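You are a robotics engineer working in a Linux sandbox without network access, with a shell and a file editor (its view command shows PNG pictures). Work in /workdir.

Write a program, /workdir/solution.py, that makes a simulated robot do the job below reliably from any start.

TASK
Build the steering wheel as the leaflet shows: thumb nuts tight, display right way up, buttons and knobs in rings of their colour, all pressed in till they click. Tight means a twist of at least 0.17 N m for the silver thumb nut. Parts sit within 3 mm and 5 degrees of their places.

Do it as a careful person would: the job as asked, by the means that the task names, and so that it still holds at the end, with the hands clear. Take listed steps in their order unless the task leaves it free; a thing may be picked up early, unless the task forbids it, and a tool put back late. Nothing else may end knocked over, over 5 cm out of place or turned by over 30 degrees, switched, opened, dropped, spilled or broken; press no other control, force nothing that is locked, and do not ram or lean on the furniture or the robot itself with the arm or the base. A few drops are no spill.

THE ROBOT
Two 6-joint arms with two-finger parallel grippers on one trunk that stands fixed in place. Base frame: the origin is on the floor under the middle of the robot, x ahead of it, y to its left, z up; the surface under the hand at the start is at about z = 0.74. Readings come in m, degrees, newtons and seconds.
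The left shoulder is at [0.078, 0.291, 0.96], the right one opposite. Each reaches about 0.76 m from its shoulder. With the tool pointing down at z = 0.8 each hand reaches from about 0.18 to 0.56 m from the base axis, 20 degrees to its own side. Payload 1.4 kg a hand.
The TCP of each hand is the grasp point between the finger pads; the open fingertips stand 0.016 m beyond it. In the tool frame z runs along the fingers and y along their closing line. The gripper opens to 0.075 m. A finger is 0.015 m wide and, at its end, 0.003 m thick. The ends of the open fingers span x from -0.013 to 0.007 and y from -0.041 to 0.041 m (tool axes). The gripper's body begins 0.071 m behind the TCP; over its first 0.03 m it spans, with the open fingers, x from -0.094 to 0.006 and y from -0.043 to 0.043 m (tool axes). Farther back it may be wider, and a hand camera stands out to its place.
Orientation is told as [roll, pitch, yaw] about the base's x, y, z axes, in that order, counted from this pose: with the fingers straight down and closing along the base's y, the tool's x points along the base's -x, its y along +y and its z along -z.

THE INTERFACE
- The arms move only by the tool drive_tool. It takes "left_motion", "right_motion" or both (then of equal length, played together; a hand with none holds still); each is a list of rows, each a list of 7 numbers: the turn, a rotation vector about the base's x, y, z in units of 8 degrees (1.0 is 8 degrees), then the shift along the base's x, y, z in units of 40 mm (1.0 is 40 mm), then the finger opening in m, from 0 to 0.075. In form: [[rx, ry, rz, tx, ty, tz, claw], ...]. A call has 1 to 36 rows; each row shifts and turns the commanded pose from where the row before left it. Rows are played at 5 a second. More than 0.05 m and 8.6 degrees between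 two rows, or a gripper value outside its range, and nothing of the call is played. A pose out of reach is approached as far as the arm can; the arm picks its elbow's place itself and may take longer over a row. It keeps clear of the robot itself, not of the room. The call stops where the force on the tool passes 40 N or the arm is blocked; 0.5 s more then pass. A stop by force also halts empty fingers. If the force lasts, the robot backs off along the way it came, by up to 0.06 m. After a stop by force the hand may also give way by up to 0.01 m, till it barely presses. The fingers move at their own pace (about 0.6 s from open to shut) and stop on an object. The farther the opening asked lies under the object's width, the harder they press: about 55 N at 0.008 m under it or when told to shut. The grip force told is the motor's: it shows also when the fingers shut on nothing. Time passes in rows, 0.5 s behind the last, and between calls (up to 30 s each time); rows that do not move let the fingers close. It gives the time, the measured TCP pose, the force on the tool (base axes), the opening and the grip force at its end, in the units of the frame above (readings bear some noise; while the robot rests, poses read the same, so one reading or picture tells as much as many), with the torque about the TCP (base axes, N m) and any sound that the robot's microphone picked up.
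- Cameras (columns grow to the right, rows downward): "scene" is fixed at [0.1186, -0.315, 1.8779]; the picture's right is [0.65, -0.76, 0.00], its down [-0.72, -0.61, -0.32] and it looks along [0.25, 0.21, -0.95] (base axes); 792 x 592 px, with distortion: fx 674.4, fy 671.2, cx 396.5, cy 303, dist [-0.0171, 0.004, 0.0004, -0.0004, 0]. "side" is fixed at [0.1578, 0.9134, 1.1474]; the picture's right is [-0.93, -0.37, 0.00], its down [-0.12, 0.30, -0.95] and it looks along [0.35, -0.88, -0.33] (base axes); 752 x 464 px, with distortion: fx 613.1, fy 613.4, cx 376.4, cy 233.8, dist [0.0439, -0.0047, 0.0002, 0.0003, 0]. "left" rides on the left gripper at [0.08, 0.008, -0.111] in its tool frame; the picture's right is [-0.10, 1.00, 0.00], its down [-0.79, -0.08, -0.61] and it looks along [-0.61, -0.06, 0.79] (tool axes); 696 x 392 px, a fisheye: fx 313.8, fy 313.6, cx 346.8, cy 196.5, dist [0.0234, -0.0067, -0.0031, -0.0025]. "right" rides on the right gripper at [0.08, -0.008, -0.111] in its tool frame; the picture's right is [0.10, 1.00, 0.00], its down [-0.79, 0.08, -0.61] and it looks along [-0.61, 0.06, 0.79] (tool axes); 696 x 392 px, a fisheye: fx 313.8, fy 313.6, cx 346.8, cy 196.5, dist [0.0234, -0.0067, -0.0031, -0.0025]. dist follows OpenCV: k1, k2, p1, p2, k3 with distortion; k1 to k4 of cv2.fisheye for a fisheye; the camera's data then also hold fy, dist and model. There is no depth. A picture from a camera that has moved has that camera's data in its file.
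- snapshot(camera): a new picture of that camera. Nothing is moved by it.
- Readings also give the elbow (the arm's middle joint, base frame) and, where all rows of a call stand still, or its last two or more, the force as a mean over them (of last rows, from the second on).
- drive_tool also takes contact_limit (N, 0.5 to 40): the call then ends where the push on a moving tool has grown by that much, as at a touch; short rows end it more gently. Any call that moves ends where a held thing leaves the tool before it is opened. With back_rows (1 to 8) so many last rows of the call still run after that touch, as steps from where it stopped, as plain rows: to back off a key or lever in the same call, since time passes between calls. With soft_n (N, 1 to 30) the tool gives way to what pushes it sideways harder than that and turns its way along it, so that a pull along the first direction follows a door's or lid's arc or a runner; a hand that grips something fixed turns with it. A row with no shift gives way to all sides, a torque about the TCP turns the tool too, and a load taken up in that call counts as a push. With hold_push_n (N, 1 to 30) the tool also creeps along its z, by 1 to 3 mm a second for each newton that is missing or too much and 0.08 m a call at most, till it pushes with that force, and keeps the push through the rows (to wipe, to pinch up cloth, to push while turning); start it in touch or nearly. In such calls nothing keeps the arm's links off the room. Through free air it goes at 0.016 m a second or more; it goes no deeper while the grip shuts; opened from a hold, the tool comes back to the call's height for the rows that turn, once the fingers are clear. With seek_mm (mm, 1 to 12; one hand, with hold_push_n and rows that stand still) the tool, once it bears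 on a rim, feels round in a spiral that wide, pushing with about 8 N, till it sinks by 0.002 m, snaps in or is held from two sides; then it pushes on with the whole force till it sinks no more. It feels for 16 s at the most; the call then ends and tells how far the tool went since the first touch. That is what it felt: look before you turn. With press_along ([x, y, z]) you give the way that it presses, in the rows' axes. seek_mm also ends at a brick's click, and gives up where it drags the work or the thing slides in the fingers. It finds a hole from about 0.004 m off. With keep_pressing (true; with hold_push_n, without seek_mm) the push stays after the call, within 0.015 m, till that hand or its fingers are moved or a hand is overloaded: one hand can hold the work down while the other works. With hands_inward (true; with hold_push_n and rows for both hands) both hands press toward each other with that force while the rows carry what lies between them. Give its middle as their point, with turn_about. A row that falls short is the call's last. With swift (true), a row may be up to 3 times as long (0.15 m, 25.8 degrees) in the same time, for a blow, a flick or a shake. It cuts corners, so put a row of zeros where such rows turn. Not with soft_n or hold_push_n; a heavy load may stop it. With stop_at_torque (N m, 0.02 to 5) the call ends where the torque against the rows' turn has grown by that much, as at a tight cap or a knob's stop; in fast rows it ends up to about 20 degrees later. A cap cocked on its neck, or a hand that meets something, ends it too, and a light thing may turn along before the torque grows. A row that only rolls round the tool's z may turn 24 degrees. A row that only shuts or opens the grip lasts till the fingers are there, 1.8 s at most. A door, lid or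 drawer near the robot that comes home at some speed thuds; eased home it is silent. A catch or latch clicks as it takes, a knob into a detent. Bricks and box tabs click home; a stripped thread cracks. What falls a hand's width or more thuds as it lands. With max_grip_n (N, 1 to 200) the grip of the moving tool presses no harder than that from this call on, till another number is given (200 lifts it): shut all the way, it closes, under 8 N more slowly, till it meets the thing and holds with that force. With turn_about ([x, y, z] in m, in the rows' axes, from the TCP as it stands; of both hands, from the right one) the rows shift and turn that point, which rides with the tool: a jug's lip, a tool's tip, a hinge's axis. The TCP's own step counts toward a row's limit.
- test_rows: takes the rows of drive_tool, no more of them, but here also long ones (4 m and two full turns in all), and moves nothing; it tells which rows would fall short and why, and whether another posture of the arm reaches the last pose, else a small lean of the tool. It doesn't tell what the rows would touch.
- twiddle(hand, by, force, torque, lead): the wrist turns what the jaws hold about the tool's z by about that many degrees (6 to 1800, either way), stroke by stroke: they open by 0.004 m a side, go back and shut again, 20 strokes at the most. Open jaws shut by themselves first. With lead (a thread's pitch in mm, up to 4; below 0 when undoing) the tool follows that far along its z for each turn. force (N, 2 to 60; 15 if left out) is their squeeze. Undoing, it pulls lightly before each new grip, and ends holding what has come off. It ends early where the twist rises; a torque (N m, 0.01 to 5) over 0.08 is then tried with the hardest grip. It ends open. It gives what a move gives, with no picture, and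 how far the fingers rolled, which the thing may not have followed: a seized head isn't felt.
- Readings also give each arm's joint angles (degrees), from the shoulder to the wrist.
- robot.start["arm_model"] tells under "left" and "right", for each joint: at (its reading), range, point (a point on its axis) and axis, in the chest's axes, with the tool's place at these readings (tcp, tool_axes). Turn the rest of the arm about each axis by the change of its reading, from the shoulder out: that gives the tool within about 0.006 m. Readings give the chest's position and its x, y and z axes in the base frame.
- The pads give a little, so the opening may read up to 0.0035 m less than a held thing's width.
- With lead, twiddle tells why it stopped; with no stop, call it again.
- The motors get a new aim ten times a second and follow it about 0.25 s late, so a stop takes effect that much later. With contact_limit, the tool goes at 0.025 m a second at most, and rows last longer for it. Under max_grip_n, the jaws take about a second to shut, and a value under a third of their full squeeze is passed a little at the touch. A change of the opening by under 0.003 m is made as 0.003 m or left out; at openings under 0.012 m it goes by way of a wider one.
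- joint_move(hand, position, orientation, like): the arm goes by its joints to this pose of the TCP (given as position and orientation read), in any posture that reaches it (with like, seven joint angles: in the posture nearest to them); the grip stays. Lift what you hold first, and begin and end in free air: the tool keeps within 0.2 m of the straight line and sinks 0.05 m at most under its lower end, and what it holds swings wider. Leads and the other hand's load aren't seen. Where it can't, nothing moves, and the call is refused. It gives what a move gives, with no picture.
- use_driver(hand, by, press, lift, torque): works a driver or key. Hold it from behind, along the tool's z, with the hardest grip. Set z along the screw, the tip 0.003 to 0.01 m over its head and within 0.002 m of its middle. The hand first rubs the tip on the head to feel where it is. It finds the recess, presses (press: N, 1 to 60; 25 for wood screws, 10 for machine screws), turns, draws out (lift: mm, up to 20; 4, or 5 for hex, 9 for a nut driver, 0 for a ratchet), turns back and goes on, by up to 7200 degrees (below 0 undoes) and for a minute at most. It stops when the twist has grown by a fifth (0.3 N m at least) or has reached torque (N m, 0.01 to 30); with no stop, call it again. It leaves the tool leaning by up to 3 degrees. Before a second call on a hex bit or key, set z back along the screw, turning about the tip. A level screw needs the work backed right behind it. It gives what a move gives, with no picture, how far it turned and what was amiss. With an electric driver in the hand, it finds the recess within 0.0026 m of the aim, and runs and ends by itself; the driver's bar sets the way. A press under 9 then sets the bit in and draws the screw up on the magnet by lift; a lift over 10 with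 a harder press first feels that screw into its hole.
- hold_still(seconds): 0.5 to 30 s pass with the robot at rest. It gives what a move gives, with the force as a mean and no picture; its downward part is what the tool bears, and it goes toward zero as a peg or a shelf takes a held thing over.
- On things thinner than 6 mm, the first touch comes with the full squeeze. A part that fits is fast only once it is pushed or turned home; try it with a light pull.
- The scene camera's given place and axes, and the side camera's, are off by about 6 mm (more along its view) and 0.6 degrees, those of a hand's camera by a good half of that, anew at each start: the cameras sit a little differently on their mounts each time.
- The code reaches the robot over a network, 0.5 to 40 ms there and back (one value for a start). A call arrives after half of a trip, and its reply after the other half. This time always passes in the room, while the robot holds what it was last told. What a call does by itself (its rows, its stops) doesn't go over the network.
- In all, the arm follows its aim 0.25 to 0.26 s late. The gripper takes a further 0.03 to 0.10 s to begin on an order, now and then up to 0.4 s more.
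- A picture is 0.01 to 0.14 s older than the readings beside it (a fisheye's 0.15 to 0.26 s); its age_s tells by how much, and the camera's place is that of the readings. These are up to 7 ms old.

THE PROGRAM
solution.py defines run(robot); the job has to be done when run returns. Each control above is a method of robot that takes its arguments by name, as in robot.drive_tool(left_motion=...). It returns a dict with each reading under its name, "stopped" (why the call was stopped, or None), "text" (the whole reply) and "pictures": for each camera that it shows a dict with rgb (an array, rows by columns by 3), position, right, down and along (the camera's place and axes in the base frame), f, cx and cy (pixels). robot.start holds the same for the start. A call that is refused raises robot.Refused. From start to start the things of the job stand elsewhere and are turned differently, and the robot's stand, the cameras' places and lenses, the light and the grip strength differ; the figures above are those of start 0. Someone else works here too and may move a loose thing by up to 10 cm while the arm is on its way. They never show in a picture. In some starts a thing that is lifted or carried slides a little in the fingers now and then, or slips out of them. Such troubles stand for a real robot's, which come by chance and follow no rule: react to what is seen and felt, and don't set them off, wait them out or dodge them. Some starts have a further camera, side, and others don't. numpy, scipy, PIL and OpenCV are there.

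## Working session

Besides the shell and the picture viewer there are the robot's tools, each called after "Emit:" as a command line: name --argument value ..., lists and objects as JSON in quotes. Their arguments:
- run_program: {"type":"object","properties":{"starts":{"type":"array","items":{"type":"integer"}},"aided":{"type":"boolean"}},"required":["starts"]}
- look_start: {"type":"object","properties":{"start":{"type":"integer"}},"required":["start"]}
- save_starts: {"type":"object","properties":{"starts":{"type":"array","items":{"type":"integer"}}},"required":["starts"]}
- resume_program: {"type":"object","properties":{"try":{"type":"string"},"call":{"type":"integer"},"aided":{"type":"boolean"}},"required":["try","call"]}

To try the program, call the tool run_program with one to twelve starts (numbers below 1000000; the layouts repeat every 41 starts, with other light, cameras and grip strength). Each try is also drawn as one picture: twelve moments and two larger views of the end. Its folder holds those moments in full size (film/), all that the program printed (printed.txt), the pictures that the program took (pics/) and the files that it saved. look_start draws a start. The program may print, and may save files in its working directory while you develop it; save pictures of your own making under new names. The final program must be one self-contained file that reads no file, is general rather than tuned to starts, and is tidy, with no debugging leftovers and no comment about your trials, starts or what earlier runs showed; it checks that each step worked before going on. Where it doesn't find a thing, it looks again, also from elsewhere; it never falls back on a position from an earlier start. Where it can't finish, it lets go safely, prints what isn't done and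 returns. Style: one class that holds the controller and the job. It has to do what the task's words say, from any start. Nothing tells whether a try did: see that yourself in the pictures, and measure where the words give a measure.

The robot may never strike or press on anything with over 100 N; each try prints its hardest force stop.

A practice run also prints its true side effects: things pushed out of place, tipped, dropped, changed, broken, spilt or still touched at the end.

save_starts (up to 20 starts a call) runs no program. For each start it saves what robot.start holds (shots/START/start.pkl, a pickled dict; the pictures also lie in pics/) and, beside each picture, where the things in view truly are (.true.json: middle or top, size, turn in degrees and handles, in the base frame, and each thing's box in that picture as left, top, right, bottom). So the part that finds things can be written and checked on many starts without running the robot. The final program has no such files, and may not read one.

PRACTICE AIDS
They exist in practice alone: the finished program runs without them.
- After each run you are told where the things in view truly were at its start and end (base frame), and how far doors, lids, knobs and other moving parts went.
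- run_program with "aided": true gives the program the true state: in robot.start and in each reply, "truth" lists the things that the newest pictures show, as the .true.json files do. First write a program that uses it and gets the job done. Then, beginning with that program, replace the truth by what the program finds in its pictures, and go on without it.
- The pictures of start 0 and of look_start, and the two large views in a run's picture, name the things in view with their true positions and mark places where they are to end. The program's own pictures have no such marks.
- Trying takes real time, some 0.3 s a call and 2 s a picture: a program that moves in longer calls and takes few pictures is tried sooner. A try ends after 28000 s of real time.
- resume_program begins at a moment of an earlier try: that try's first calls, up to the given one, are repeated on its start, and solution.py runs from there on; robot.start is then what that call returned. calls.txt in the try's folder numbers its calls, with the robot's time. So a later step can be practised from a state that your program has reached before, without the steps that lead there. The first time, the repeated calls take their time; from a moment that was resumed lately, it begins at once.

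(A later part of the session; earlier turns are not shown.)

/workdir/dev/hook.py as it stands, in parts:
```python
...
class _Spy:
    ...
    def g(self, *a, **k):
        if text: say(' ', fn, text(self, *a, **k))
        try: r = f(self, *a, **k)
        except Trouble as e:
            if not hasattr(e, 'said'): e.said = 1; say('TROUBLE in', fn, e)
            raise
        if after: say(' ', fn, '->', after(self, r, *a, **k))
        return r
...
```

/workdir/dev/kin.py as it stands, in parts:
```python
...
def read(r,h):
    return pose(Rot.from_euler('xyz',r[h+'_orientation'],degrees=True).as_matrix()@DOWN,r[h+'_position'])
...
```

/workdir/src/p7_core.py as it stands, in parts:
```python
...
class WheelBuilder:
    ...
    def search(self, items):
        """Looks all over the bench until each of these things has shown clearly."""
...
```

```bash
cd /workdir; dev/L 034 66 243 320 210
```

```text
[243] see r wheel plate ok 0.93 n508 [0.8 0.4 1.3 0.2 -0.1 -0.] sd [2.7 2.7 3.5 0.4 0.5 0.4] | true [498 54 800] y-90 t0 bel-true [-0.2 2.6 0.1] y-90 t0
[243] seen_at_seat -> (([0.5, 0.1, 0.5, 0.3, 0.2, -0.2]), '| true [480 55 806] y-90 t0 bel-true [-1.2 1.6 0.2] y-90 t0')
[243] ==== thumb nut 3 t484
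[243] plan -> left cost 0.01 tool [379 -79 759 -38 8 0] rel pitch 8 w22.0 seat
[244] d r n28 t492 [171 -562 971 -70 8 -1] e101 F [1.2 -2. 0.6] tz 0.02 w72.0 g0 
[245] d l n28 t498 [366 -80 830 -5 10 0] e57 F [-3. 2.1 0.4] tz 0.02 w74.7 g0 
[246] see l rack ok 1.02 n34 [2.1 -2.8 0.8 -0.5 -0.4 0.4] sd [3.4 3.6 2.5 0.6 0.6 0.6] 
[246] see l tray ok 0.99 n108 [0.1 1.2 -3.2 -0.1 0.5 0.1] sd [1.6 1.4 2.8 0.3 0.3 0.3] 
[246] see l wheel plate ok 0.85/0.85 n141 [0.9 -2.1 -0.4 -0.1 -0. -0.2] sd [0.9 0.8 1.2 0.2 0.2 0.4] | true [498 54 800] y-90 t0 bel-true [-0.3 1.6 0.2] y-90 t0
[246] spot l thumb nut 3 0.81 p0.81 e1.02 r0 [380 -79 740 170 0] | true [379 -80 746] y-30 t0 bel-true [1. 1. 0.3] y170 t0
[247] d l n15 t504 [379 -66 830 -79 10 0] e57 F [-0.2 0.4 -0.7] tz 0.01 w74.7 g0 
[248] see l rack ok 1.01 n94 [1. -3.9 -1.1 -0.5 -0.2 -0.2] sd [3.2 3.3 2.3 0.6 0.5 0.5] 
[248] see l tray ok 1.01 n45 [2.1 2. 1. -0.1 0.1 0.3] sd [1.5 1.4 1.6 0.2 0.3 0.3] 
[248] see l wheel plate ok 0.89 n276 [0.8 1.2 0. -0.1 0.1 -0.1] sd [0.7 0.7 1. 0.2 0.2 0.2] | true [498 54 800] y-90 t0 bel-true [0. 1.9 0.2] y-90 t0
[248] see l thumb nut 3 ok 1.01 n85 [-0.7 -0. 0.4 -0. 0. -0.] sd [0.6 0.5 0.6 0.2 0.2 5.2] | true [379 -80 746] y-30 t0 bel-true [0.5 1. 0.5] y170 t0
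[248] plan -> left cost 0.01 tool [379 -78 759 -40 8 0] rel pitch 8 w22.0 seat
[249] d l n1 t507 [379 -66 827 -79 9 0] e57 F [-1.3 1.1 0.3] tz 0.03 w34.7 g0 
[250] d l n11 t510 [377 -79 806 -40 8 -1] e51 F [0.7 -0.3 0.] tz -0.03 w34.7 g0 
[252] see l thumb nut 3 ok 1.02 n96 [0.9 -0.2 1.1 -0.1 -0.1 -0.2] sd [3.2 3.2 3.3 0.6 0.5 4.] | true [379 -80 746] y-30 t0 bel-true [0.5 1. 0.5] y170 t0
[253] d l n7 t514 [379 -80 783 -40 8 -1] e52 {'contact_limit': 15} F [-0.7 0.4 0.6] tz -0.03 w34.7 g0 
[255] see l thumb nut 3 ok 1.01 n109 [-0.6 -0.2 0.5 -0. 0.1 0.5] sd [1.6 1.7 2.2 0.4 0.4 3.2] | true [379 -80 746] y-30 t0 bel-true [0.5 1. 0.6] y171 t0
[256] d l n5 t516 [379 -79 771 -40 8 0] e53 {'contact_limit': 15} F [-0.6 -0.3 1.3] tz -0.01 w34.7 g0 
[257] d l n6 t518 [378 -78 760 -39 8 0] e54 {'contact_limit': 15} F [-0.7 0.6 0.8] tz 0.02 w34.7 g0 
[258] d l n1 t519 [378 -78 759 -39 8 0] e55 F [0.9 -1.1 4.3] tz 0.0 w21.5 g53 
[259] d l n6 t521 [379 -78 787 -39 8 0] e52 F [0.3 -1.2 -1.1] tz -0.01 w21.5 g53 
[261] see l thumb nut 3 ok 0.98 n89 [0.5 -0.3 0.4 0.6 0.5 -0.] sd [1.3 1.2 1.5 2.2 2.5 1.5] | true [381 -79 774] y-30 t0 bel-true [-0.3 -0.7 1.3] y-39 t1
[261] plan_load -> sqTrue w21.5 seat
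[262] d l n10 t525 [458 60 880 -29 8 1] e57 F [3.1 -2.4 0.] tz 0.02 w21.5 g52 
[263] see l thumb nut 3 ok 0.89 n89 [-0.1 -0.1 0.3 -0.5 0.3 -0.1] sd [0.9 0.6 1. 1. 1.1 1.5] | true [458 56 869] y-19 t0 bel-true [2.6 2.4 -1.1] y-29 t1
[263] see l wheel plate ok 0.91 n370 [1.1 0.1 -0.4 -0.3 -0. -0.] sd [3.1 3.2 3.4 0.5 0.6 0.5] | true [498 54 800] y-90 t0 bel-true [0. 2. 0.1] y-90 t0
[263] look_at_work -> (([-1.6, 2.3, 51.6]), 'tilt 0.8')
[264] d l n7 t527 [459 58 865 -29 8 1] e60 {'contact_limit': 15} F [-1.7 0.6 -0.4] tz 0.03 w21.5 g53 
[265] see l thumb nut 3 ok 0.98 n89 [0.1 -0.1 -0.1 -0.1 -0.3 -0.] sd [0.9 0.6 1. 0.8 0.9 1.4] | true [460 55 854] y-19 t1 bel-true [1.5 1.7 -1.6] y-29 t0
[265] see l wheel plate ok 0.95 n398 [-0.5 0.2 -1. -0. 0.2 0.] sd [1.5 1.4 1.7 0.2 0.3 0.2] | true [498 54 800] y-90 t0 bel-true [0. 2. 0.1] y-90 t0
[265] look_at_work -> (([0.8, 0.6, 36.8]), 'tilt 0.3')
[266] d l n6 t529 [458 58 849 -30 8 0] e62 {'contact_limit': 15} F [-2.8 1.5 -0.3] tz -0.01 w21.5 g52 
[267] see l thumb nut 3 ok 0.92 n89 [0. 0. -0. 0. -0.1 -0.] sd [0.8 0.6 0.9 0.7 0.8 1.4] | true [459 55 838] y-20 t0 bel-true [1.3 1.6 -0.6] y-30 t0
[267] see l wheel plate ok 0.96 n416 [-0.2 -0.2 -0. -0. -0. -0.] sd [1.5 1.4 1.8 0.2 0.3 0.2] | true [498 54 800] y-90 t0 bel-true [0. 2. 0.1] y-90 t0
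[267] look_at_work -> (([-0.7, 0.9, 20.8]), 'tilt 0.5')
[268] d l n6 t531 [458 57 845 -30 8 0] e62 {'contact_limit': 15} F [-2.5 1.3 -0.2] tz 0.01 w21.5 g53 
[269] d l n7 t533 [459 56 838 -30 8 0] e63 {'hold_push_n': 3} F [-0.7 0.6 0.4] tz 0.01 w21.5 g53 
[270] d l n6 t535 [460 57 834 -30 8 0] e64 {'hold_push_n': 3} F [1. -0.4 4.7] tz 0.0 w21.5 g53 
[271] d l n6 t536 [460 57 834 -30 8 0] e64 {'hold_push_n': 3} F [0.1 -0. 3.2] tz 0.02 w21.5 g53 
[272] see l thumb nut 3 ok 1.00 n90 [-0.1 0. 0.1 -0. -0.1 -0.1] sd [0.8 0.6 0.9 0.7 0.8 1.4] | true [461 55 822] y-20 t0 bel-true [0.7 0.8 -0.] y-30 t0
[272] see l wheel plate ok 0.97 n411 [-0.4 -0.3 -0. 0. -0. 0.] sd [3.4 3.5 3.9 0.5 0.7 0.5] | true [498 54 800] y-90 t0 bel-true [0. 2. 0.1] y-90 t0
[272] look_at_work -> (([1. , 0.2, 5.4]), 'tilt 0.4')
[272] height_over_seat -> 5.5
[273] d l n6 t538 [460 57 834 -30 8 0] e64 {'hold_push_n': 2} F [0.2 -0.3 3.1] tz -0.02 w21.5 g53 
[273] release 
[274] d l n1 t539 [460 56 834 -30 8 0] e64 F [0.2 -0.1 0.8] tz 0.02 w32.4 g0 
[275] d l n6 t541 [460 55 870 -30 8 0] e58 F [-0.4 -1. -0.7] tz -0.04 w32.4 g0 
[276] see l wheel plate ok 0.95 n416 [-0.4 -1.4 1.7 -0.2 -0.1 -0.2] sd [2.6 2.3 2.9 0.4 0.5 0.3] | true [498 54 800] y-90 t0 bel-true [0. 1.9 0.1] y-90 t0
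[276] seen_at_seat -> (([0.3, 0.5, 5.9, -0.1, 0.6, 0.]), '| true [461 55 822] y-21 t0 bel-true [0.1 0.9 -5.4] y-90 t0')
[276] plan_strokes -> ('left', 'pitch 2', -31, 90)
[277] d l n1 t543 [461 56 868 -30 8 0] e58 F [0.9 -0.2 -0.5] tz 0.01 w36.4 g0 
[278] d l n4 t544 [463 56 881 -31 3 0] e38 F [-2.9 1.7 -1.7] tz 0.02 w36.4 g0 
[280] see l wheel plate ok 0.93 n413 [-0. -0.7 -0.9 -0.1 0.1 -0.1] sd [2.8 2.7 3. 0.4 0.5 0.4] | true [498 54 800] y-90 t0 bel-true [0. 1.9 0.1] y-90 t0
[281] d l n8 t548 [458 58 855 -31 1 0] e43 {'contact_limit': 15} F [-0.8 0.2 0.3] tz 0.01 w36.4 g0 
[283] see l wheel plate ok 0.95 n378 [-0.3 -0.7 0.3 -0.2 0. -0.1] sd [1.8 1.7 2.2 0.3 0.4 0.3] | true [498 54 800] y-90 t0 bel-true [0. 1.9 0.1] y-90 t0
[284] d l n5 t551 [461 57 843 -31 2 0] e45 {'contact_limit': 15} F [0. -0.3 0.9] tz -0.01 w36.4 g0 
[285] d l n6 t553 [461 56 833 -31 2 0] e48 {'contact_limit': 15} F [0.7 0.5 0.6] tz 0.01 w36.4 g0 
[286] d l n8 t555 [460 55 828 -12 2 -1] e50 {'swift': True} F [-1. -0.8 0.2] tz -0.02 w36.4 g0 
[287] d l n7 t557 [463 53 833 -21 3 -1] e48 {'swift': True} F [-3.6 1.2 0.1] tz 0.0 w36.4 g0 
[288] d l n4 t558 [463 55 833 -31 3 0] e48 {'swift': True} F [-2.9 2. -0.5] tz 0.01 w36.4 g0 
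[289] d l n4 t560 [465 55 833 -41 3 0] e48 {'swift': True} F [0. 0.1 0.9] tz 0.01 w36.4 g0 
[290] d l n4 t561 [462 57 830 -51 2 0] e49 {'swift': True} F [3.4 -1.6 -0.7] tz 0.02 w36.4 g0 
[291] d l n10 t564 [458 54 830 -7 1 -1] e51 {'swift': True} F [2. -2.4 0.9] tz -0.01 w36.4 g0 
[292] d l n8 t566 [462 55 835 -55 3 0] e50 {'swift': True, 'stop_at_torque': 0.24} F [2. -2.3 5.9] tz 0.03 w20.8 g23 
[293] d l n10 t568 [460 55 832 -7 2 0] e50 {'swift': True} F [2.9 -2.2 1.] tz -0.01 w35.8 g0 
[294] d l n8 t570 [461 57 831 -55 2 0] e50 {'swift': True, 'stop_at_torque': 0.24} F [3.5 -1.9 -0.1] tz 0.03 w17.8 g0 
[295] d l n1 t571 [462 58 831 -56 2 0] e50 F [1.7 -0.9 -0.7] tz 0.05 w35.8 g0 
[296] d l n6 t573 [466 57 871 -55 3 0] e42 F [-1.7 0.6 -0.8] tz 0.0 w35.8 g0 
[298] see l wheel plate ok 0.98 n356 [0.9 -0.4 0.7 -0.4 0. 0.] sd [3.4 3.7 3.7 0.5 0.6 0.6] | true [498 54 800] y-90 t0 bel-true [0. 1.9 0.1] y-90 t0
[298] seen_at_seat -> (None, '| true [472 27 813] y153 t145 bel-true [-10.9 28.9 3.6] y-90 t0')
[299] d l n13 t578 [447 54 866 13 19 0] e78 F [1.9 -1. -0.7] tz 0.0 w74.8 g0 
[301] see l wheel plate ok 0.90 n368 [1.1 -2. 0.7 -0.2 -0.4 0.1] sd [3.3 3.5 3.6 0.5 0.6 0.5] | true [498 54 800] y-90 t0 bel-true [0. 1.9 0.] y-90 t0
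[301] seen_at_seat -> (None, '| true [472 27 813] y153 t145 bel-true [-10.8 28.8 3.6] y-90 t0')
[302] d l n16 t582 [458 68 868 -75 20 0] e79 F [-1.2 0.3 -0.3] tz 0.01 w74.8 g0 
[304] see l wheel plate ok 0.97 n419 [2.5 0. 0.8 -0.4 -0.2 -0.2] sd [3.4 3.5 3.6 0.5 0.6 0.5] | true [498 54 800] y-90 t0 bel-true [0.1 1.9 0.] y-90 t0
[304] seen_at_seat -> (None, '| true [472 27 813] y153 t145 bel-true [-10.8 28.9 3.6] y-90 t0')
[304] TROUBLE in confirm the thumb nut 3 does not sit at its seat
[304] recover 
[305] d l n6 t584 [458 67 906 -75 20 0] e72 F [1.1 0.5 -2.] tz 0.01 w74.8 g0 
[305] ==== thumb nut 3 t584
[305] plan -> left cost 0.00 tool [460 57 829 -30 8 0] rel pitch 8 w22.0 seat
[306] d l n16 t589 [449 52 902 13 10 -1] e61 F [-1. 0.7 -0.3] tz 0.02 w74.8 g0 
[307] see l rack NO 0.00 n0 [0. 0. 0. 0. 0. 0.] sd [4. 3.4 2.4 0.5 0.6 0.5] 
[307] see l wheel plate ok 0.96 n339 [0.2 -1.7 -0.7 -0.1 -0. 0.1] sd [3.5 3.6 3.6 0.5 0.6 0.5] | true [498 54 800] y-90 t0 bel-true [0.1 1.8 0.] y-90 t0
[307] spot l thumb nut 3 0.56 p0.73 e0.75 r0 [512 113 802 -164 0] | true [472 27 813] y153 t145 bel-true [39.8 85.9 -4.6] y-164 t0
[308] d l n15 t594 [506 127 888 -67 10 0] e53 F [2.7 -0.7 0.4] tz 0.03 w74.8 g0 
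[310] see l wheel plate ok 0.95 n387 [1.7 1.8 0.6 -0.2 -0.1 0.1] sd [3.5 3.4 3.5 0.4 0.6 0.5] | true [498 54 800] y-90 t0 bel-true [0.1 1.9 0.] y-90 t0
[310] see l thumb nut 3 NO 0.19/0.19 n86 [-1. -0.9 0.9 0.1 -0.1 -0.8] sd [0.8 0.6 0.7 0.3 0.2 6.8] | true [472 27 813] y153 t145 bel-true [39.7 85.9 -4.6] y-164 t0
[310] spot l thumb nut 3 0.66 p0.81 e0.81 r0 [519 125 802 117 0] | true [472 27 813] y153 t145 bel-true [47.5 98.3 -4.6] y117 t0
[310] plan -> left cost 0.01 tool [518 126 821 -18 12 0] rel pitch 12 w22.0 seat
[311] d l n1 t599 [504 123 888 -67 10 0] e53 F [1.1 -0.4 -0.2] tz 0.02 w34.9 g0 
[312] d l n10 t601 [515 125 869 -19 12 0] e56 F [-2. -0.5 1.2] tz -0.03 w34.9 g0 
[313] see l thumb nut 3 ok 0.80/0.80 n96 [-3. -2.8 -2.6 -0. 0.5 0.3] sd [2.9 3.2 3.2 0.4 0.6 5.] | true [472 27 813] y153 t145 bel-true [47.4 98.1 -4.7] y117 t0
[314] d l n8 t604 [517 125 845 -18 12 0] e60 {'contact_limit': 15} F [-3.1 1. 0.7] tz -0.02 w34.9 g0 
[315] see l thumb nut 3 ok 0.78/0.78 n108 [-1.5 -3.4 -1.8 -0.1 0.1 -0.6] sd [1.8 1.8 2.3 0.4 0.4 3.7] | true [472 27 813] y153 t145 bel-true [47.5 98. -4.7] y117 t0
[316] d l n6 t606 [517 127 835 -18 12 0] e62 {'contact_limit': 15} F [-0.2 -0.5 1.4] tz 0.0 w34.9 g0 
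[317] d l n6 t608 [519 126 822 -18 12 0] e62 {'contact_limit': 15} F [1.1 0. 4.1] tz -0.04 w34.9 g1 
[318] d l n1 t609 [519 125 821 -18 12 0] e62 F [-1.7 1. 2.9] tz 0.0 w0.0 g41 
[319] d l n1 t610 [519 127 821 -18 12 1] e62 F [-2.8 2. 2.7] tz -0.03 w34.9 g0 
[319] TROUBLE in pick the fingers did not shut on the thumb nut 3
[319] recover 
[320] d l n6 t612 [520 126 855 -18 12 1] e57 F [0.3 0.7 -0.7] tz -0.01 w34.9 g0 
[320] ==== thumb nut 3 t612
[320] plan -> left cost 0.03 tool [519 126 821 -48 8 0] rel pitch 8 w22.0 seat
```

```bash
cd /workdir; cat > dev/nut1.py <<'E'
import glob,re,sys
for f in sorted(glob.glob('runs/03[4-9]_*/log.txt')):
    L=open(f).read().split('\n')
    for i,l in enumerate(L):
        if 'plan_strokes' in l:
            out=[];k=0
            for m in L[i+1:i+60]:
                if 'swift' in m:
                    p=re.search(r't\d+ \[([^]]*)\] e(\d+).*F \[([^]]*)\].*w([\d.]+) g(\d+)',m)
                    v=p[1].split(); out.append(('S' if 'stop_at' in m else 'o')+v[2][1:]+('(%s,w%s)'%(p[3].split()[2],p[4]) if 'stop_at' in m else ''))
                if '====' in m: break
            print(f[5:16],l[:60].split('->')[0][:7],l.split('->')[1],'e'+p[2],' '.join(out[4:16]))
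E
python dev/nut1.py; ls runs/034_start66/pics | wc -l
```

```text
034_start62 [214]    ('right', 'pitch 2', 36, 90) e72 o29 o32 S31(2.8,w21.8) o31 S30(-0.5,w21.4) o30 S30(-0.4,w21.6) o33 S31(2.9,w20.8) o31 S30(-1.2,w20.8) o32
034_start62 [260]    ('right', 'pitch 2', 36, 90) e71 o28 o29 o29
034_start63 [291]    ('left', 'pitch 18', -36, 80) e68 o33 o34 S34(2.,w21.4) o33 S32(4.7,w20.8) o32 S31(0.1,w20.8) o33 S32(0.4,w22.0) o33 S32(0.4,w20.8) o34
034_start64 [221]    ('left', 'pitch 6', -34, 90) e58 o29 o29 S29(-0.1,w20.9) o33 S32(-0.4,w20.8) o29 S29(-0.4,w22.1) o31 S30(-0.4,w22.0) o33 S32(-0.3,w22.0) o30
034_start66 [276]    ('left', 'pitch 2', -31, 90) e50 o30 o30 S35(5.9,w20.8) o32 S31(-0.1,w17.8)
034_start69 [246]    ('right', 'pitch 2', 21, 90) e66 o27 o29 S29(0.,w21.6) o30 S29(0.3,w21.6) o32 S31(1.7,w21.6) o33 S32(3.2,w20.8) o31 S30(0.7,w20.8) o30
034_start70 [222]    ('right', 'pitch 6', 24, 90) e62 o29 o30 S31(-0.4,w22.1) o34 S33(2.8,w21.8) o29 S29(-0.7,w21.1) o31 S30(0.2,w20.8) o32 S31(0.,w20.8) o33
034_start72 [350]    ('left', 'pitch 30', -28, 70) e79 o32 o32 S32(1.,w21.4) o33 S33(2.5,w20.8) o32 S31(0.4,w20.8) o31 S30(0.6,w20.8) o32 S31(-0.9,w20.8) o31
034_start74 [219]    ('right', 'pitch 2', 24, 90) e60 o28 o31 S30(0.6,w21.5) o31 S31(1.,w21.0) o29 S29(-0.7,w22.0) o32 S31(0.4,w22.0) o31 S30(-0.8,w22.0) o31
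034_start75 [311]    ('right', 'pitch 22', 37, 70) e69 o32 o33 S32(1.2,w20.8) o32 S32(0.1,w20.8) o33 S32(0.8,w20.8) o32 S32(0.4,w20.8) o32 S32(-0.2,w20.8) o33
034_start76 [269]    ('left', 'pitch 42', -30, 50) e47 o33 o33 S33(-0.6,w21.8) o31 S31(0.7,w21.8) o33 S31(-2.7,w20.7) o32 S30(-0.3,w20.7) o31 S31(-1.4,w21.6) o31
034_start77 [267]    ('left', 'pitch 10', -36, 90) e54 o34 o33 S32(-0.3,w22.0) o30 S30(-1.,w22.0) o35 S34(6.2,w20.8) o34 S33(2.4,w20.8) o35 S33(2.1,w20.8) o32
034_start78 [269]    ('right', 'pitch 2', 25, 90) e78 o28 o32 S31(1.8,w20.9) o32 S32(4.3,w20.9) o29 S29(-0.1,w22.0) o31 S31(1.3,w22.0) o31 S31(0.1,w22.0) o31
766
```

```bash
cd /workdir; cat dev/slips.py; python dev/slips.py "034" | cut -c1-200
```

```text
import re,glob,sys
for f in sorted(glob.glob(f'/workdir/runs/{sys.argv[1]}_start*/log.txt')):
    L=open(f).read().split('\n'); tag=f.split('/')[3]
    for i,l in enumerate(L):
        m=re.search(r'TROUBLE in drive the (.*) slipped',l)
        if m:
            n=m[1]; sp=[x for x in L[i:] if re.search(f'spot . {n} ',x)][:3]
            print(tag,l.split()[0],n)
            for x in sp: print('     ',re.sub(r' +',' ',x).replace('[ ','[').replace(n,'').split('bel-true')[0][:130])
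034_start62 [85] spacer
      [88] spot s  0.92 p0.92 e1.02 r0 [326 -202 740 -160 0] | true [322 -195 747] y-160 t0 
      [90] spot r  0.87 p0.87 e1.01 r0 [326 -202 740 -160 0] | true [322 -195 747] y-160 t0 
034_start62 [294] thumb nut 1
      [297] spot s  0.78 p0.78 e1.02 r0 [274 -81 740 -161 0] | true [272 -82 746] y-157 t0 
      [299] spot r  0.91 p0.91 e1.02 r0 [274 -80 740 -82 0] | true [272 -82 746] y-157 t0 
034_start62 [347] right grip
      [350] spot s  0.83 p0.84 e0.99 r0 [412 -326 760 -24 0] 
      [352] spot r  0.74 p0.91 e0.80 r0 [415 -325 760 162 0] 
      [354] spot r  0.72 p0.84 e0.86 r0 [412 -328 760 153 0] 
034_start62 [422] display
      [425] spot s  0.80 p0.66 e1.00 r0 [553 -213 756 -28 180] | true [551 -211 758] y-26 t172 
      [427] spot r  0.70 p0.66 e0.77 r0 [553 -210 756 -31 180] | true [551 -211 758] y-26 t172 
      [448] spot r  0.87 p0.65 e0.99 r0 [382 -578 756 -41 180] | true [386 -575 756] y-40 t179 
034_start62 [545] purple knob
      [548] spot s  0.52 p0.65 e0.79 r0 [439 -134 809 -153 0] | true [444 -137 805] y92 t125 
      [572] spot l  0.71 p0.86 e0.81 r0 [430 -107 809 73 0] | true [444 -137 805] y92 t125 
      [575] spot r  0.72 p0.69 e0.64 r1 [443 -144 813 -87 90] | true [444 -137 805] y92 t125 
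034_start62 [693] red button
      [709] spot l  0.40 p0.70 e0.52 r1 [487 63 810 -72 73] | true [515 -40 749] y-66 t90 
      [720] spot l  0.66 p0.66 e1.01 r0 [486 63 815 -13 180] | true [515 -40 749] y-66 t90 
      [730] spot r  0.53 p0.69 e0.56 r2 [526 -56 752 -78 0] | true [515 -40 749] y-66 t90 
034_start62 [888] left grip
      [891] spot s  1.00 p0.76 e0.97 r3 [498 -226 770 -105 180] 
      [893] spot r  1.02 p0.79 e0.95 r3 [497 -225 770 -105 180] 
      [916] spot r  0.90 p0.91 e0.98 r0 [252 -505 748 40 0] 
034_start63 [357] thumb nut 2
      [360] spot s  0.72 p0.81 e0.89 r0 [519 67 803 170 0] | true [464 96 795] y-179 t90 
      [362] spot l  0.63 p0.77 e0.81 r0 [514 64 803 -168 0] | true [464 96 795] y-179 t90 
      [364] spot l  0.65 p0.80 e0.80 r0 [522 77 803 94 0] | true [464 96 795] y-179 t90 
034_start63 [463] left grip
      [468] spot l  0.51 p0.63 e0.79 r-2 [255 -99 768 -128 66] 
      [483] spot l  0.53 p0.58 e0.91 r-2 [241 -79 750 -131 12] 
      [518] spot l  0.65 p0.79 e0.80 r2 [173 -166 754 90 90] 
034_start63 [603] orange button
      [606] spot s  0.76 p0.77 e0.97 r0 [321 -80 749 -94 90] | true [317 -80 749] y-180 t90 
      [608] spot r  0.77 p0.80 e0.92 r0 [321 -81 749 -112 90] | true [317 -80 749] y-180 t90 
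      [631] spot r  0.81 p0.82 e0.99 r0 [280 -473 749 -145 90] | true [281 -470 749] y130 t90 
034_start63 [700] display
      [703] spot s  0.69 p0.71 e0.96 r0 [599 -241 759 -100 0] | true [598 -242 764] y-101 t0 
      [706] spot r  0.81 p0.83 e0.98 r0 [600 -241 759 -101 0] | true [598 -242 764] y-101 t0 
034_start63 [762] purple knob
      [765] spot s  0.66 p0.76 e0.74 r0 [494 -6 818 144 0] | true [493 -5 821] y-66 t0 
      [785] spot s  0.71 p0.76 e0.85 r0 [494 -6 818 145 0] | true [493 -5 821] y-66 t0 
      [788] spot l  0.60 p0.63 e0.89 r0 [496 -5 818 -167 0] | true [493 -5 821] y-66 t0 
034_start63 [912] right grip
      [915] spot s  1.09 p0.87 e0.93 r2 [550 -322 765 163 90] 
      [917] spot r  1.07 p0.92 e0.90 r2 [551 -324 765 164 90] 
      [938] spot r  0.98 p0.89 e0.80 r1 [382 -277 748 178 42] 
034_start64 [287] thumb nut 1
      [290] spot s  0.71 p0.83 e0.85 r0 [518 114 802 -155 0] | true [461 55 816] y-175 t0 
      [293] spot l  0.59 p0.73 e0.80 r0 [516 114 802 -158 0] | true [461 55 816] y-175 t0 
      [296] spot l  0.64 p0.79 e0.81 r0 [520 124 802 128 0] | true [461 55 816] y-175 t0 
034_start64 [432] display
      [435] spot s  0.78 p0.67 e1.02 r0 [577 -275 756 -109 180] | true [575 -274 752] y-109 t180 
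      [438] spot r  0.82 p0.62 e0.98 r0 [577 -276 755 -109 180] | true [575 -274 752] y-109 t180 
      [459] spot r  0.86 p0.88 e0.98 r0 [270 -472 748 -140 0] | true [271 -471 752] y-141 t0 
034_start64 [536] right grip
      [539] spot s  0.72 p0.78 e0.92 r0 [425 -160 760 151 0] 
      [541] spot r  0.76 p0.85 e0.90 r0 [426 -159 760 -33 0] 
034_start64 [660] left grip
      [663] spot s  0.81 p0.75 e0.79 r2 [475 219 754 -169 90] 
      [665] spot r  0.86 p0.76 e0.83 r2 [474 220 754 -170 90] 
      [680] spot l  1.03 p0.83 e0.91 r2 [490 224 754 -168 90] 
034_start64 [691] left grip
      [694] spot s  0.92 p0.81 e0.83 r2 [520 227 754 -170 90] 
      [696] spot l  1.00 p0.86 e0.86 r2 [520 229 754 -170 90] 
034_start64 [746] red button
      [749] spot s  0.81 p0.81 e1.01 r0 [639 126 749 55 90] | true [638 126 749] y163 t90 
      [751] spot l  0.74 p0.82 e0.81 r0 [639 126 749 69 90] | true [638 126 749] y163 t90 
      [779] spot s  0.75 p0.75 e1.01 r0 [650 118 749 -102 90] | true [649 118 749] y164 t90 
034_start64 [861] purple knob
      [864] spot s  0.43 p0.65 e0.64 r0 [430 115 810 -125 0] | true [430 114 813] y-43 t90 
      [884] spot s  0.44 p0.64 e0.66 r0 [431 115 810 -128 0] | true [430 114 813] y-43 t90 
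      [888] spot l  0.47 p0.63 e0.73 r1 [434 123 813 -128 90] | true [430 114 813] y-43 t90 
034_start66 [407] thumb nut 2
      [410] spot s  0.88 p0.88 e1.02 r0 [418 79 747 -140 0] | true [417 77 754] y-108 t0 
      [414] spot l  0.60 p0.60 e1.01 r0 [418 77 747 116 0] | true [417 77 754] y-108 t0 
      [431] spot l  0.92 p0.92 e1.02 r0 [333 38 740 121 0] | true [332 36 746] y115 t0 
034_start66 [487] right grip
      [490] spot s  0.80 p0.87 e0.92 r0 [640 -128 748 52 0] 
      [493] spot r  0.63 p0.85 e0.72 r0 [640 -129 748 -128 0] 
      [496] spot r  0.88 p0.85 e0.75 r1 [634 -124 748 53 42] 
034_start66 [661] gold knob
      [664] spot s  0.65 p0.71 e0.83 r0 [514 -154 760 -151 0] | true [512 -156 762] y-55 t50 
      [700] spot r  0.69 p0.69 e0.89 r2 [514 -160 760 48 49] | true [512 -156 762] y-55 t50 
      [704] spot r  0.51 p0.62 e0.73 r2 [511 -157 760 47 49] | true [512 -156 762] y-55 t50 
034_start66 [755] white button
      [758] spot s  0.50 p0.69 e0.71 r0 [542 83 811 9 90] | true [429 -33 757] y-112 t90 
      [778] spot s  0.51 p0.69 e0.71 r0 [542 83 811 10 90] | true [429 -33 757] y-112 t90 
      [782] spot l  0.70 p0.75 e0.87 r0 [426 -27 756 160 90] | true [429 -33 757] y-112 t90 
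034_start66 [885] display
      [888] spot s  0.58 p0.88 e0.62 r-2 [596 -107 805 85 109] | true [599 -99 762] y-92 t90 
      [913] spot l  0.69 p0.85 e0.80 r-2 [577 -389 766 18 161] | true [599 -99 762] y-92 t90 
      [929] spot s  0.60 p0.88 e0.65 r-2 [595 -108 807 -95 108] | true [599 -99 762] y-92 t90 
034_start66 [1068] left grip
      [1071] spot s  0.99 p0.83 e0.88 r1 [312 47 748 125 42] 
      [1073] spot l  1.09 p0.85 e0.95 r2 [312 44 754 126 90] 
      [1094] spot l  0.64 p0.79 e0.61 r1 [343 680 748 -140 42] 
034_start69 [117] spacer
      [120] spot s  0.89 p0.89 e1.02 r0 [396 -364 740 -96 0] | true [387 -361 747] y-96 t0 
      [122] spot r  0.72 p0.72 e1.01 r0 [396 -365 740 -96 0] | true [387 -361 747] y-96 t0 
034_start69 [308] thumb nut 1
      [311] spot s  0.92 p0.92 e1.02 r0 [445 -116 802 -168 0] | true [442 -116 808] y-110 t0 
      [313] spot r  0.87 p0.87 e1.02 r0 [444 -117 802 -128 0] | true [442 -116 808] y-110 t0 
034_start69 [364] left grip
      [367] spot s  0.42 p0.58 e0.69 r-2 [509 -300 750 -159 52] 
      [375] spot r  0.48 p0.59 e0.81 r1 [511 -298 748 22 42] 
      [377] spot r  0.58 p0.65 e0.89 r1 [510 -298 748 22 42] 
034_start69 [424] left grip
      [427] spot s  0.79 p0.61 e0.96 r3 [515 -310 758 -168 180] 
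      [465] spot r  0.89 p0.68 e0.96 r3 [512 -311 758 -168 180] 
      [467] spot r  0.65 p0.65 e0.93 r3 [514 -309 758 12 180] 
034_start69 [586] right grip
      [597] spot r  0.46 p0.65 e0.69 r-2 [363 -325 808 133 38] 
      [599] spot r  0.60 p0.73 e0.82 r2 [405 178 754 -68 90] 
      [608] spot l  0.54 p0.64 e0.83 r0 [463 7 748 -180 0] 
034_start69 [771] display
      [774] spot s  0.64 p0.62 e1.01 r0 [660 -257 756 -78 180] | true [655 -255 752] y-80 t180 
      [782] spot r  0.68 p0.64 e0.77 r0 [658 -258 756 -80 180] | true [655 -255 752] y-80 t180 
      [794] spot s  0.70 p0.63 e1.01 r0 [660 -257 756 -78 180] | true [655 -255 752] y-80 t180 
034_start69 [813] display
      [816] spot s  0.62 p0.87 e0.69 r-2 [595 -504 797 27 119] | true [607 -515 762] y-161 t90 
      [866] spot r  0.50 p0.80 e0.57 r-2 [598 -505 775 28 125] | true [607 -515 762] y-161 t90 
      [868] spot r  0.51 p0.78 e0.63 r-2 [552 -489 817 164 142] | true [607 -515 762] y-161 t90 
034_start69 [996] green button
      [999] spot s  0.53 p0.67 e0.77 r1 [538 -210 811 -11 73] | true [536 -208 814] y-140 t0 
      [1023] spot l  0.65 p0.71 e0.91 r1 [533 -202 811 -161 73] | true [536 -208 814] y-140 t0 
      [1043] spot r  0.48 p0.67 e0.69 r1 [544 -204 811 -148 73] | true [536 -208 814] y-140 t0 
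034_start70 [284] thumb nut 1
      [287] spot s  0.84 p0.84 e1.02 r0 [332 -143 740 -144 0] | true [331 -144 746] y-125 t0 
      [289] spot r  0.92 p0.92 e1.02 r0 [332 -143 740 -128 0] | true [331 -144 746] y-125 t0 
034_start70 [364] white button
      [367] spot s  0.60 p0.71 e0.83 r1 [491 -139 811 -164 73] | true [483 -134 811] y-146 t90 
      [388] spot s  0.61 p0.72 e0.84 r1 [491 -139 811 -164 73] | true [483 -134 811] y-146 t90 
      [413] spot r  0.62 p0.82 e0.74 r0 [484 -134 811 -55 90] | true [483 -134 811] y-146 t90 
034_start70 [502] purple knob
      [505] spot s  0.82 p0.82 e1.02 r0 [497 -333 760 173 0] | true [498 -333 763] y-75 t0 
      [507] spot r  0.84 p0.84 e1.01 r0 [497 -333 760 -126 0] | true [498 -333 763] y-75 t0 
      [523] spot s  0.75 p0.80 e0.88 r0 [620 -288 748 -171 0] | true [624 -289 751] y-150 t90 
034_start70 [520] purple knob
      [523] spot s  0.75 p0.80 e0.88 r0 [620 -288 748 -171 0] | true [624 -289 751] y-150 t90 
      [526] spot r  0.85 p0.70 e0.69 r1 [623 -295 751 -69 90] | true [624 -289 751] y-150 t90 
      [528] spot r  0.76 p0.84 e0.79 r0 [618 -286 748 173 0] | true [624 -289 751] y-150 t90 
034_start70 [611] display
      [614] spot s  0.70 p0.72 e0.97 r1 [500 -374 759 -54 23] | true [500 -374 764] y-54 t22 
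      [616] spot r  0.76 p0.79 e0.97 r1 [500 -373 759 -55 23] | true [500 -374 764] y-54 t22 
      [638] spot r  0.81 p0.86 e0.94 r0 [273 -323 748 39 0] | true [276 -323 752] y40 t0 
034_start70 [711] left grip
      [714] spot s  1.06 p0.80 e0.98 r3 [589 -315 758 -59 180] 
      [716] spot r  1.00 p0.80 e0.93 r3 [591 -315 758 120 180] 
      [745] spot r  1.02 p0.81 e0.93 r3 [331 -359 758 161 180] 
034_start70 [957] right grip
      [960] spot s  0.89 p0.89 e1.01 r0 [469 -339 760 -11 0] 
      [962] spot r  0.94 p0.95 e0.99 r0 [471 -338 760 169 0] 
034_start72 [422] thumb nut 2
      [425] spot s  0.76 p0.82 e0.92 r0 [571 113 802 -141 0] | true [533 51 816] y-74 t0 
      [428] spot l  0.63 p0.77 e0.81 r0 [563 116 802 177 0] | true [533 51 816] y-74 t0 
      [430] spot l  0.64 p0.79 e0.80 r0 [567 132 802 123 0] | true [533 51 816] y-74 t0 
034_start72 [498] left grip
      [504] spot l  0.69 p0.75 e0.91 r-2 [651 21 772 107 160] 
      [506] spot l  0.70 p0.70 e1.01 r-2 [662 -81 755 -63 37] 
      [509] spot l  0.47 p0.71 e0.63 r-2 [550 138 868 -72 57] 
034_start72 [634] green button
      [637] spot s  0.86 p0.86 e1.01 r0 [307 -404 749 131 90] | true [304 -401 749] y39 t90 
      [639] spot r  0.88 p0.88 e1.01 r0 [302 -402 749 131 90] | true [304 -401 749] y39 t90 
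      [661] spot r  0.83 p0.83 e1.01 r0 [304 -306 749 -105 90] | true [306 -306 749] y169 t90 
034_start72 [711] purple knob
      [714] spot s  0.61 p0.65 e0.87 r0 [535 62 818 -126 0] | true [532 62 820] y-22 t50 
      [735] spot s  0.61 p0.65 e0.89 r0 [535 63 818 -126 0] | true [532 62 820] y-22 t50 
      [760] spot r  0.43 p0.56 e0.48 r2 [531 55 818 55 49] | true [532 62 820] y-22 t50 
034_start72 [927] display
      [930] spot s  0.68 p0.67 e1.02 r0 [421 -148 756 -23 180] | true [419 -147 753] y-24 t179 
      [933] spot l  0.74 p0.57 e0.96 r0 [422 -150 755 -24 180] | true [419 -147 753] y-24 t179 
      [955] spot l  0.86 p0.86 e1.00 r0 [322 563 748 -40 0] | true [325 560 752] y-39 t0 
034_start72 [1035] right grip
      [1038] spot s  0.85 p0.89 e0.96 r0 [590 -120 748 -143 0] 
      [1041] spot r  0.86 p0.81 e0.78 r1 [593 -123 748 -144 42] 
      [1043] spot r  0.75 p0.87 e0.85 r0 [589 -118 748 37 0] 
034_start74 [285] thumb nut 1
      [288] spot s  0.84 p0.84 e1.02 r0 [379 -154 740 158 0] | true [380 -152 747] y116 t178 
      [290] spot r  0.85 p0.87 e0.93 r0 [379 -156 740 -99 0] | true [380 -152 747] y116 t178 
      [321] spot r  0.63 p0.66 e0.92 r-1 [495 -127 813 -97 0] | true [497 -122 816] y128 t180 
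034_start74 [401] purple knob
      [404] spot s  0.59 p0.68 e0.87 r0 [494 -147 811 139 0] | true [494 -148 813] y-27 t90 
      [414] spot r  0.62 p0.50 e0.92 r1 [493 -162 814 -135 90] | true [494 -148 813] y-27 t90 
      [433] spot r  0.84 p0.65 e0.88 r1 [490 -152 814 87 90] | true [494 -148 813] y-27 t90 
034_start74 [639] display
      [642] spot s  0.69 p0.71 e0.97 r0 [498 -272 760 -112 0] | true [499 -273 759] y-116 t13 
      [644] spot r  0.72 p0.76 e0.95 r-2 [495 -277 761 -116 14] | true [499 -273 759] y-116 t13 
      [646] spot r  0.58 p0.69 e0.85 r0 [497 -273 760 -110 0] | true [499 -273 759] y-116 t13 
034_start74 [715] right grip
      [721] spot l  0.45 p0.78 e0.51 r-2 [412 -30 822 -125 140] 
      [726] spot r  0.53 p0.71 e0.72 r-2 [275 -249 775 142 34] 
      [728] spot r  0.58 p0.69 e0.83 r-2 [412 81 784 -75 42] 
034_start74 [889] left grip
      [892] spot s  0.88 p0.68 e0.96 r3 [618 -156 758 -110 180] 
      [894] spot r  0.92 p0.70 e0.97 r3 [618 -154 758 -110 180] 
      [918] spot r  0.87 p0.87 e1.00 r1 [253 -462 748 -142 42] 
034_start74 [1133] red button
      [1136] spot s  0.79 p0.80 e0.99 r0 [552 -314 749 -4 90] | true [554 -312 749] y72 t73 
      [1138] spot r  0.81 p0.88 e0.85 r0 [553 -315 749 -23 90] | true [554 -312 749] y72 t73 
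034_start75 [201] clamp plate
      [204] spot s  0.93 p0.96 e0.94 r0 [401 -360 740 -74 0] | true [391 -361 744] y-74 t0 
      [206] spot r  0.79 p0.98 e0.99 r0 [397 -361 740 -74 0] | true [391 -361 744] y-74 t0 
      [227] spot r  0.98 p0.98 e1.00 r0 [470 -521 740 -99 0] | true [466 -518 744] y-99 t0 
034_start75 [382] thumb nut 2
      [385] spot s  0.78 p0.78 e1.02 r0 [385 57 740 -97 0] | true [383 58 746] y-143 t180 
      [387] spot l  0.66 p0.66 e0.99 r0 [384 58 740 -160 0] | true [383 58 746] y-143 t180 
      [420] spot l  0.63 p0.77 e0.81 r0 [512 66 802 175 0] | true [498 32 816] y179 t180 
034_start75 [562] left grip
      [569] spot l  0.59 p0.78 e0.74 r-2 [294 236 788 -130 48] 
      [584] spot s  0.57 p0.58 e0.98 r0 [670 473 748 12 0] 
      [597] spot r  0.49 p0.53 e0.92 r3 [785 471 758 101 180] 
034_start75 [707] display
      [710] spot s  0.66 p0.77 e0.85 r0 [574 -159 760 -45 0] | true [565 -298 756] y-113 t0 
      [729] spot s  0.66 p0.77 e0.86 r0 [574 -159 760 -45 0] | true [565 -298 756] y-113 t0 
      [745] spot s  0.67 p0.77 e0.87 r0 [574 -159 760 -45 0] | true [565 -298 756] y-113 t0 
034_start75 [860] purple knob
      [863] spot s  0.67 p0.69 e0.97 r0 [436 -45 811 -171 0] | true [279 -397 751] y176 t0 
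      [872] spot r  0.71 p0.67 e0.87 r3 [438 -53 817 98 180] | true [279 -397 751] y176 t0 
      [877] spot l  1.01 p0.71 e0.91 r3 [434 -39 817 -59 180] | true [279 -397 751] y176 t0 
034_start75 [979] right grip
      [982] spot s  0.98 p0.78 e0.93 r2 [476 -179 754 164 90] 
      [984] spot r  0.77 p0.62 e0.92 r-2 [474 -178 760 164 91] 
      [1005] spot r  0.94 p0.89 e0.77 r1 [377 -509 748 139 42] 
034_start75 [1120] white button
      [1123] spot s  0.77 p0.79 e0.95 r1 [653 -64 749 14 73] | true [240 -89 749] y-95 t90 
      [1137] spot s  0.78 p0.80 e0.95 r1 [653 -64 749 15 73] | true [240 -89 749] y-95 t90 
      [1156] spot s  0.78 p0.80 e0.95 r1 [653 -64 749 13 73] | true [240 -89 749] y-95 t90 
034_start76 [361] thumb nut 2
      [364] spot s  0.85 p0.85 e1.02 r0 [463 -45 740 -51 0] | true [460 -46 746] y-123 t0 
      [366] spot l  0.78 p0.80 e0.93 r0 [463 -44 740 144 0] | true [460 -46 746] y-123 t0 
034_start76 [415] right grip
      [418] spot s  0.97 p0.76 e0.95 r3 [558 -203 758 -141 180] 
      [420] spot r  0.98 p0.76 e0.95 r3 [559 -203 758 39 180] 
      [441] spot r  0.81 p0.90 e0.90 r0 [360 -323 748 81 0] 
034_start76 [523] display
      [526] spot s  0.88 p0.65 e1.02 r0 [585 -501 756 121 180] | true [580 -500 752] y120 t180 
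      [529] spot r  0.92 p0.68 e1.01 r0 [584 -499 756 120 180] | true [580 -500 752] y120 t180 
      [550] spot r  0.75 p0.78 e0.96 r1 [355 -313 747 -101 23] | true [351 -312 752] y-101 t22 
034_start76 [684] green button
      [696] spot r  0.52 p0.62 e0.83 r0 [634 -118 815 73 180] | true [633 -114 814] y-8 t180 
      [707] spot l  0.57 p0.64 e0.88 r0 [627 -101 815 -75 180] | true [633 -114 814] y-8 t180 
      [726] spot r  0.63 p0.67 e0.94 r1 [627 -118 810 -74 73] | true [633 -114 814] y-8 t180 
034_start76 [809] left grip
      [812] spot s  0.85 p0.74 e0.85 r1 [628 168 748 -162 42] 
      [815] spot l  0.65 p0.67 e0.83 r2 [627 165 754 -162 90] 
      [833] spot s  0.97 p0.79 e0.91 r2 [633 158 754 175 90] 
034_start76 [830] left grip
      [833] spot s  0.97 p0.79 e0.91 r2 [633 158 754 175 90] 
      [836] spot l  0.67 p0.65 e0.83 r2 [632 156 754 174 90] 
      [861] spot l  0.74 p0.80 e0.68 r1 [532 555 748 -141 42] 
034_start76 [939] gold knob
      [942] spot s  0.67 p0.77 e0.75 r0 [579 -256 760 27 0] | true [576 -254 763] y-126 t0 
      [963] spot s  0.69 p0.76 e0.81 r0 [579 -255 760 53 0] | true [576 -254 763] y-126 t0 
      [966] spot r  0.72 p0.79 e0.83 r0 [580 -254 760 -116 0] | true [576 -254 763] y-126 t0 
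034_start77 [335] thumb nut 1
      [338] spot s  0.86 p0.86 e1.02 r0 [366 115 740 -150 0] | true [364 115 746] y-59 t0 
      [341] spot r  0.89 p0.89 e1.01 r0 [365 115 740 -108 0] | true [364 115 746] y-59 t0 
034_start77 [393] right grip
      [396] spot s  0.86 p0.87 e0.99 r0 [431 -228 748 -128 0] 
      [398] spot r  0.78 p0.84 e0.93 r0 [431 -221 748 56 0] 
      [400] spot r  0.81 p0.92 e0.89 r0 [432 -227 748 -130 0] 
034_start77 [623] display
      [626] spot s  0.72 p0.74 e0.98 r0 [609 -79 748 -88 0] | true [571 -69 814] y-88 t1 
      [628] spot r  0.60 p0.67 e0.90 r0 [573 -68 810 -88 0] | true [571 -69 814] y-88 t1 
034_start77 [684] gold knob
      [687] spot s  0.68 p0.65 e0.79 r1 [504 -208 763 108 90] | true [504 -210 763] y-165 t90 
      [709] spot s  0.70 p0.65 e0.82 r1 [504 -208 763 129 90] | true [504 -210 763] y-165 t90 
      [712] spot r  0.62 p0.64 e0.94 r1 [505 -208 763 90 90] | true [504 -210 763] y-165 t90 
034_start77 [760] left grip
      [763] spot s  0.92 p0.81 e0.83 r-2 [452 228 788 -135 89] 
      [765] spot l  0.62 p0.78 e0.79 r0 [455 237 748 42 0] 
      [767] spot l  0.73 p0.92 e0.79 r0 [458 231 748 -152 0] 
034_start77 [932] red button
      [935] spot s  0.77 p0.79 e0.95 r0 [535 194 753 31 180] | true [533 193 752] y-103 t180 
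      [937] spot l  0.90 p0.92 e0.97 r0 [534 194 753 39 180] | true [533 193 752] y-103 t180 
      [958] spot l  0.86 p0.86 e1.01 r0 [278 473 749 -37 90] | true [283 471 749] y51 t90 
034_start78 [333] thumb nut 2
      [349] spot l  0.72 p0.78 e0.92 r0 [459 -21 802 124 0] | true [411 -95 816] y144 t0 
      [353] spot r  0.59 p0.73 e0.80 r0 [468 -41 802 -131 0] | true [411 -95 816] y144 t0 
      [355] spot r  0.48 p0.59 e0.81 r0 [464 -34 802 172 0] | true [411 -95 816] y144 t0 
034_start78 [451] purple knob
      [454] spot s  0.75 p0.67 e0.87 r1 [460 -257 751 -107 90] | true [461 -266 752] y147 t100 
      [456] spot r  0.84 p0.65 e0.92 r1 [458 -271 751 -116 90] | true [461 -266 752] y147 t100 
      [478] spot l  0.72 p0.82 e0.76 r0 [328 106 748 174 0] | true [330 107 751] y111 t90 
034_start78 [558] right grip
      [561] spot s  0.89 p0.90 e0.98 r0 [343 -278 748 -20 0] 
      [563] spot r  0.74 p0.92 e0.80 r0 [341 -280 748 160 0] 
      [584] spot r  0.91 p0.92 e0.98 r0 [292 -612 748 -59 0] 
034_start78 [638] left grip
      [641] spot s  0.98 p0.76 e0.96 r2 [489 -292 766 -88 90] 
      [643] spot r  1.00 p0.83 e0.90 r2 [488 -292 766 -88 90] 
      [664] spot r  1.07 p0.87 e0.90 r2 [286 -616 754 -39 90] 
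034_start78 [786] white button
      [789] spot s  0.74 p0.74 e0.99 r1 [617 -557 749 19 73] | true [620 -551 749] y106 t90 
      [792] spot r  0.61 p0.66 e0.86 r1 [620 -555 749 14 73] | true [620 -551 749] y106 t90 
      [818] spot r  0.75 p0.76 e0.97 r0 [221 -519 749 70 90] | true [227 -517 749] y111 t90 
034_start78 [890] display
      [893] spot s  0.63 p0.78 e0.80 r0 [506 -139 810 -85 0] | true [507 -137 811] y-82 t7 
      [931] spot r  0.70 p0.81 e0.87 r-2 [504 -142 810 -83 5] | true [507 -137 811] y-82 t7 
      [933] spot r  0.72 p0.89 e0.80 r0 [504 -142 810 -85 0] | true [507 -137 811] y-82 t7 
```

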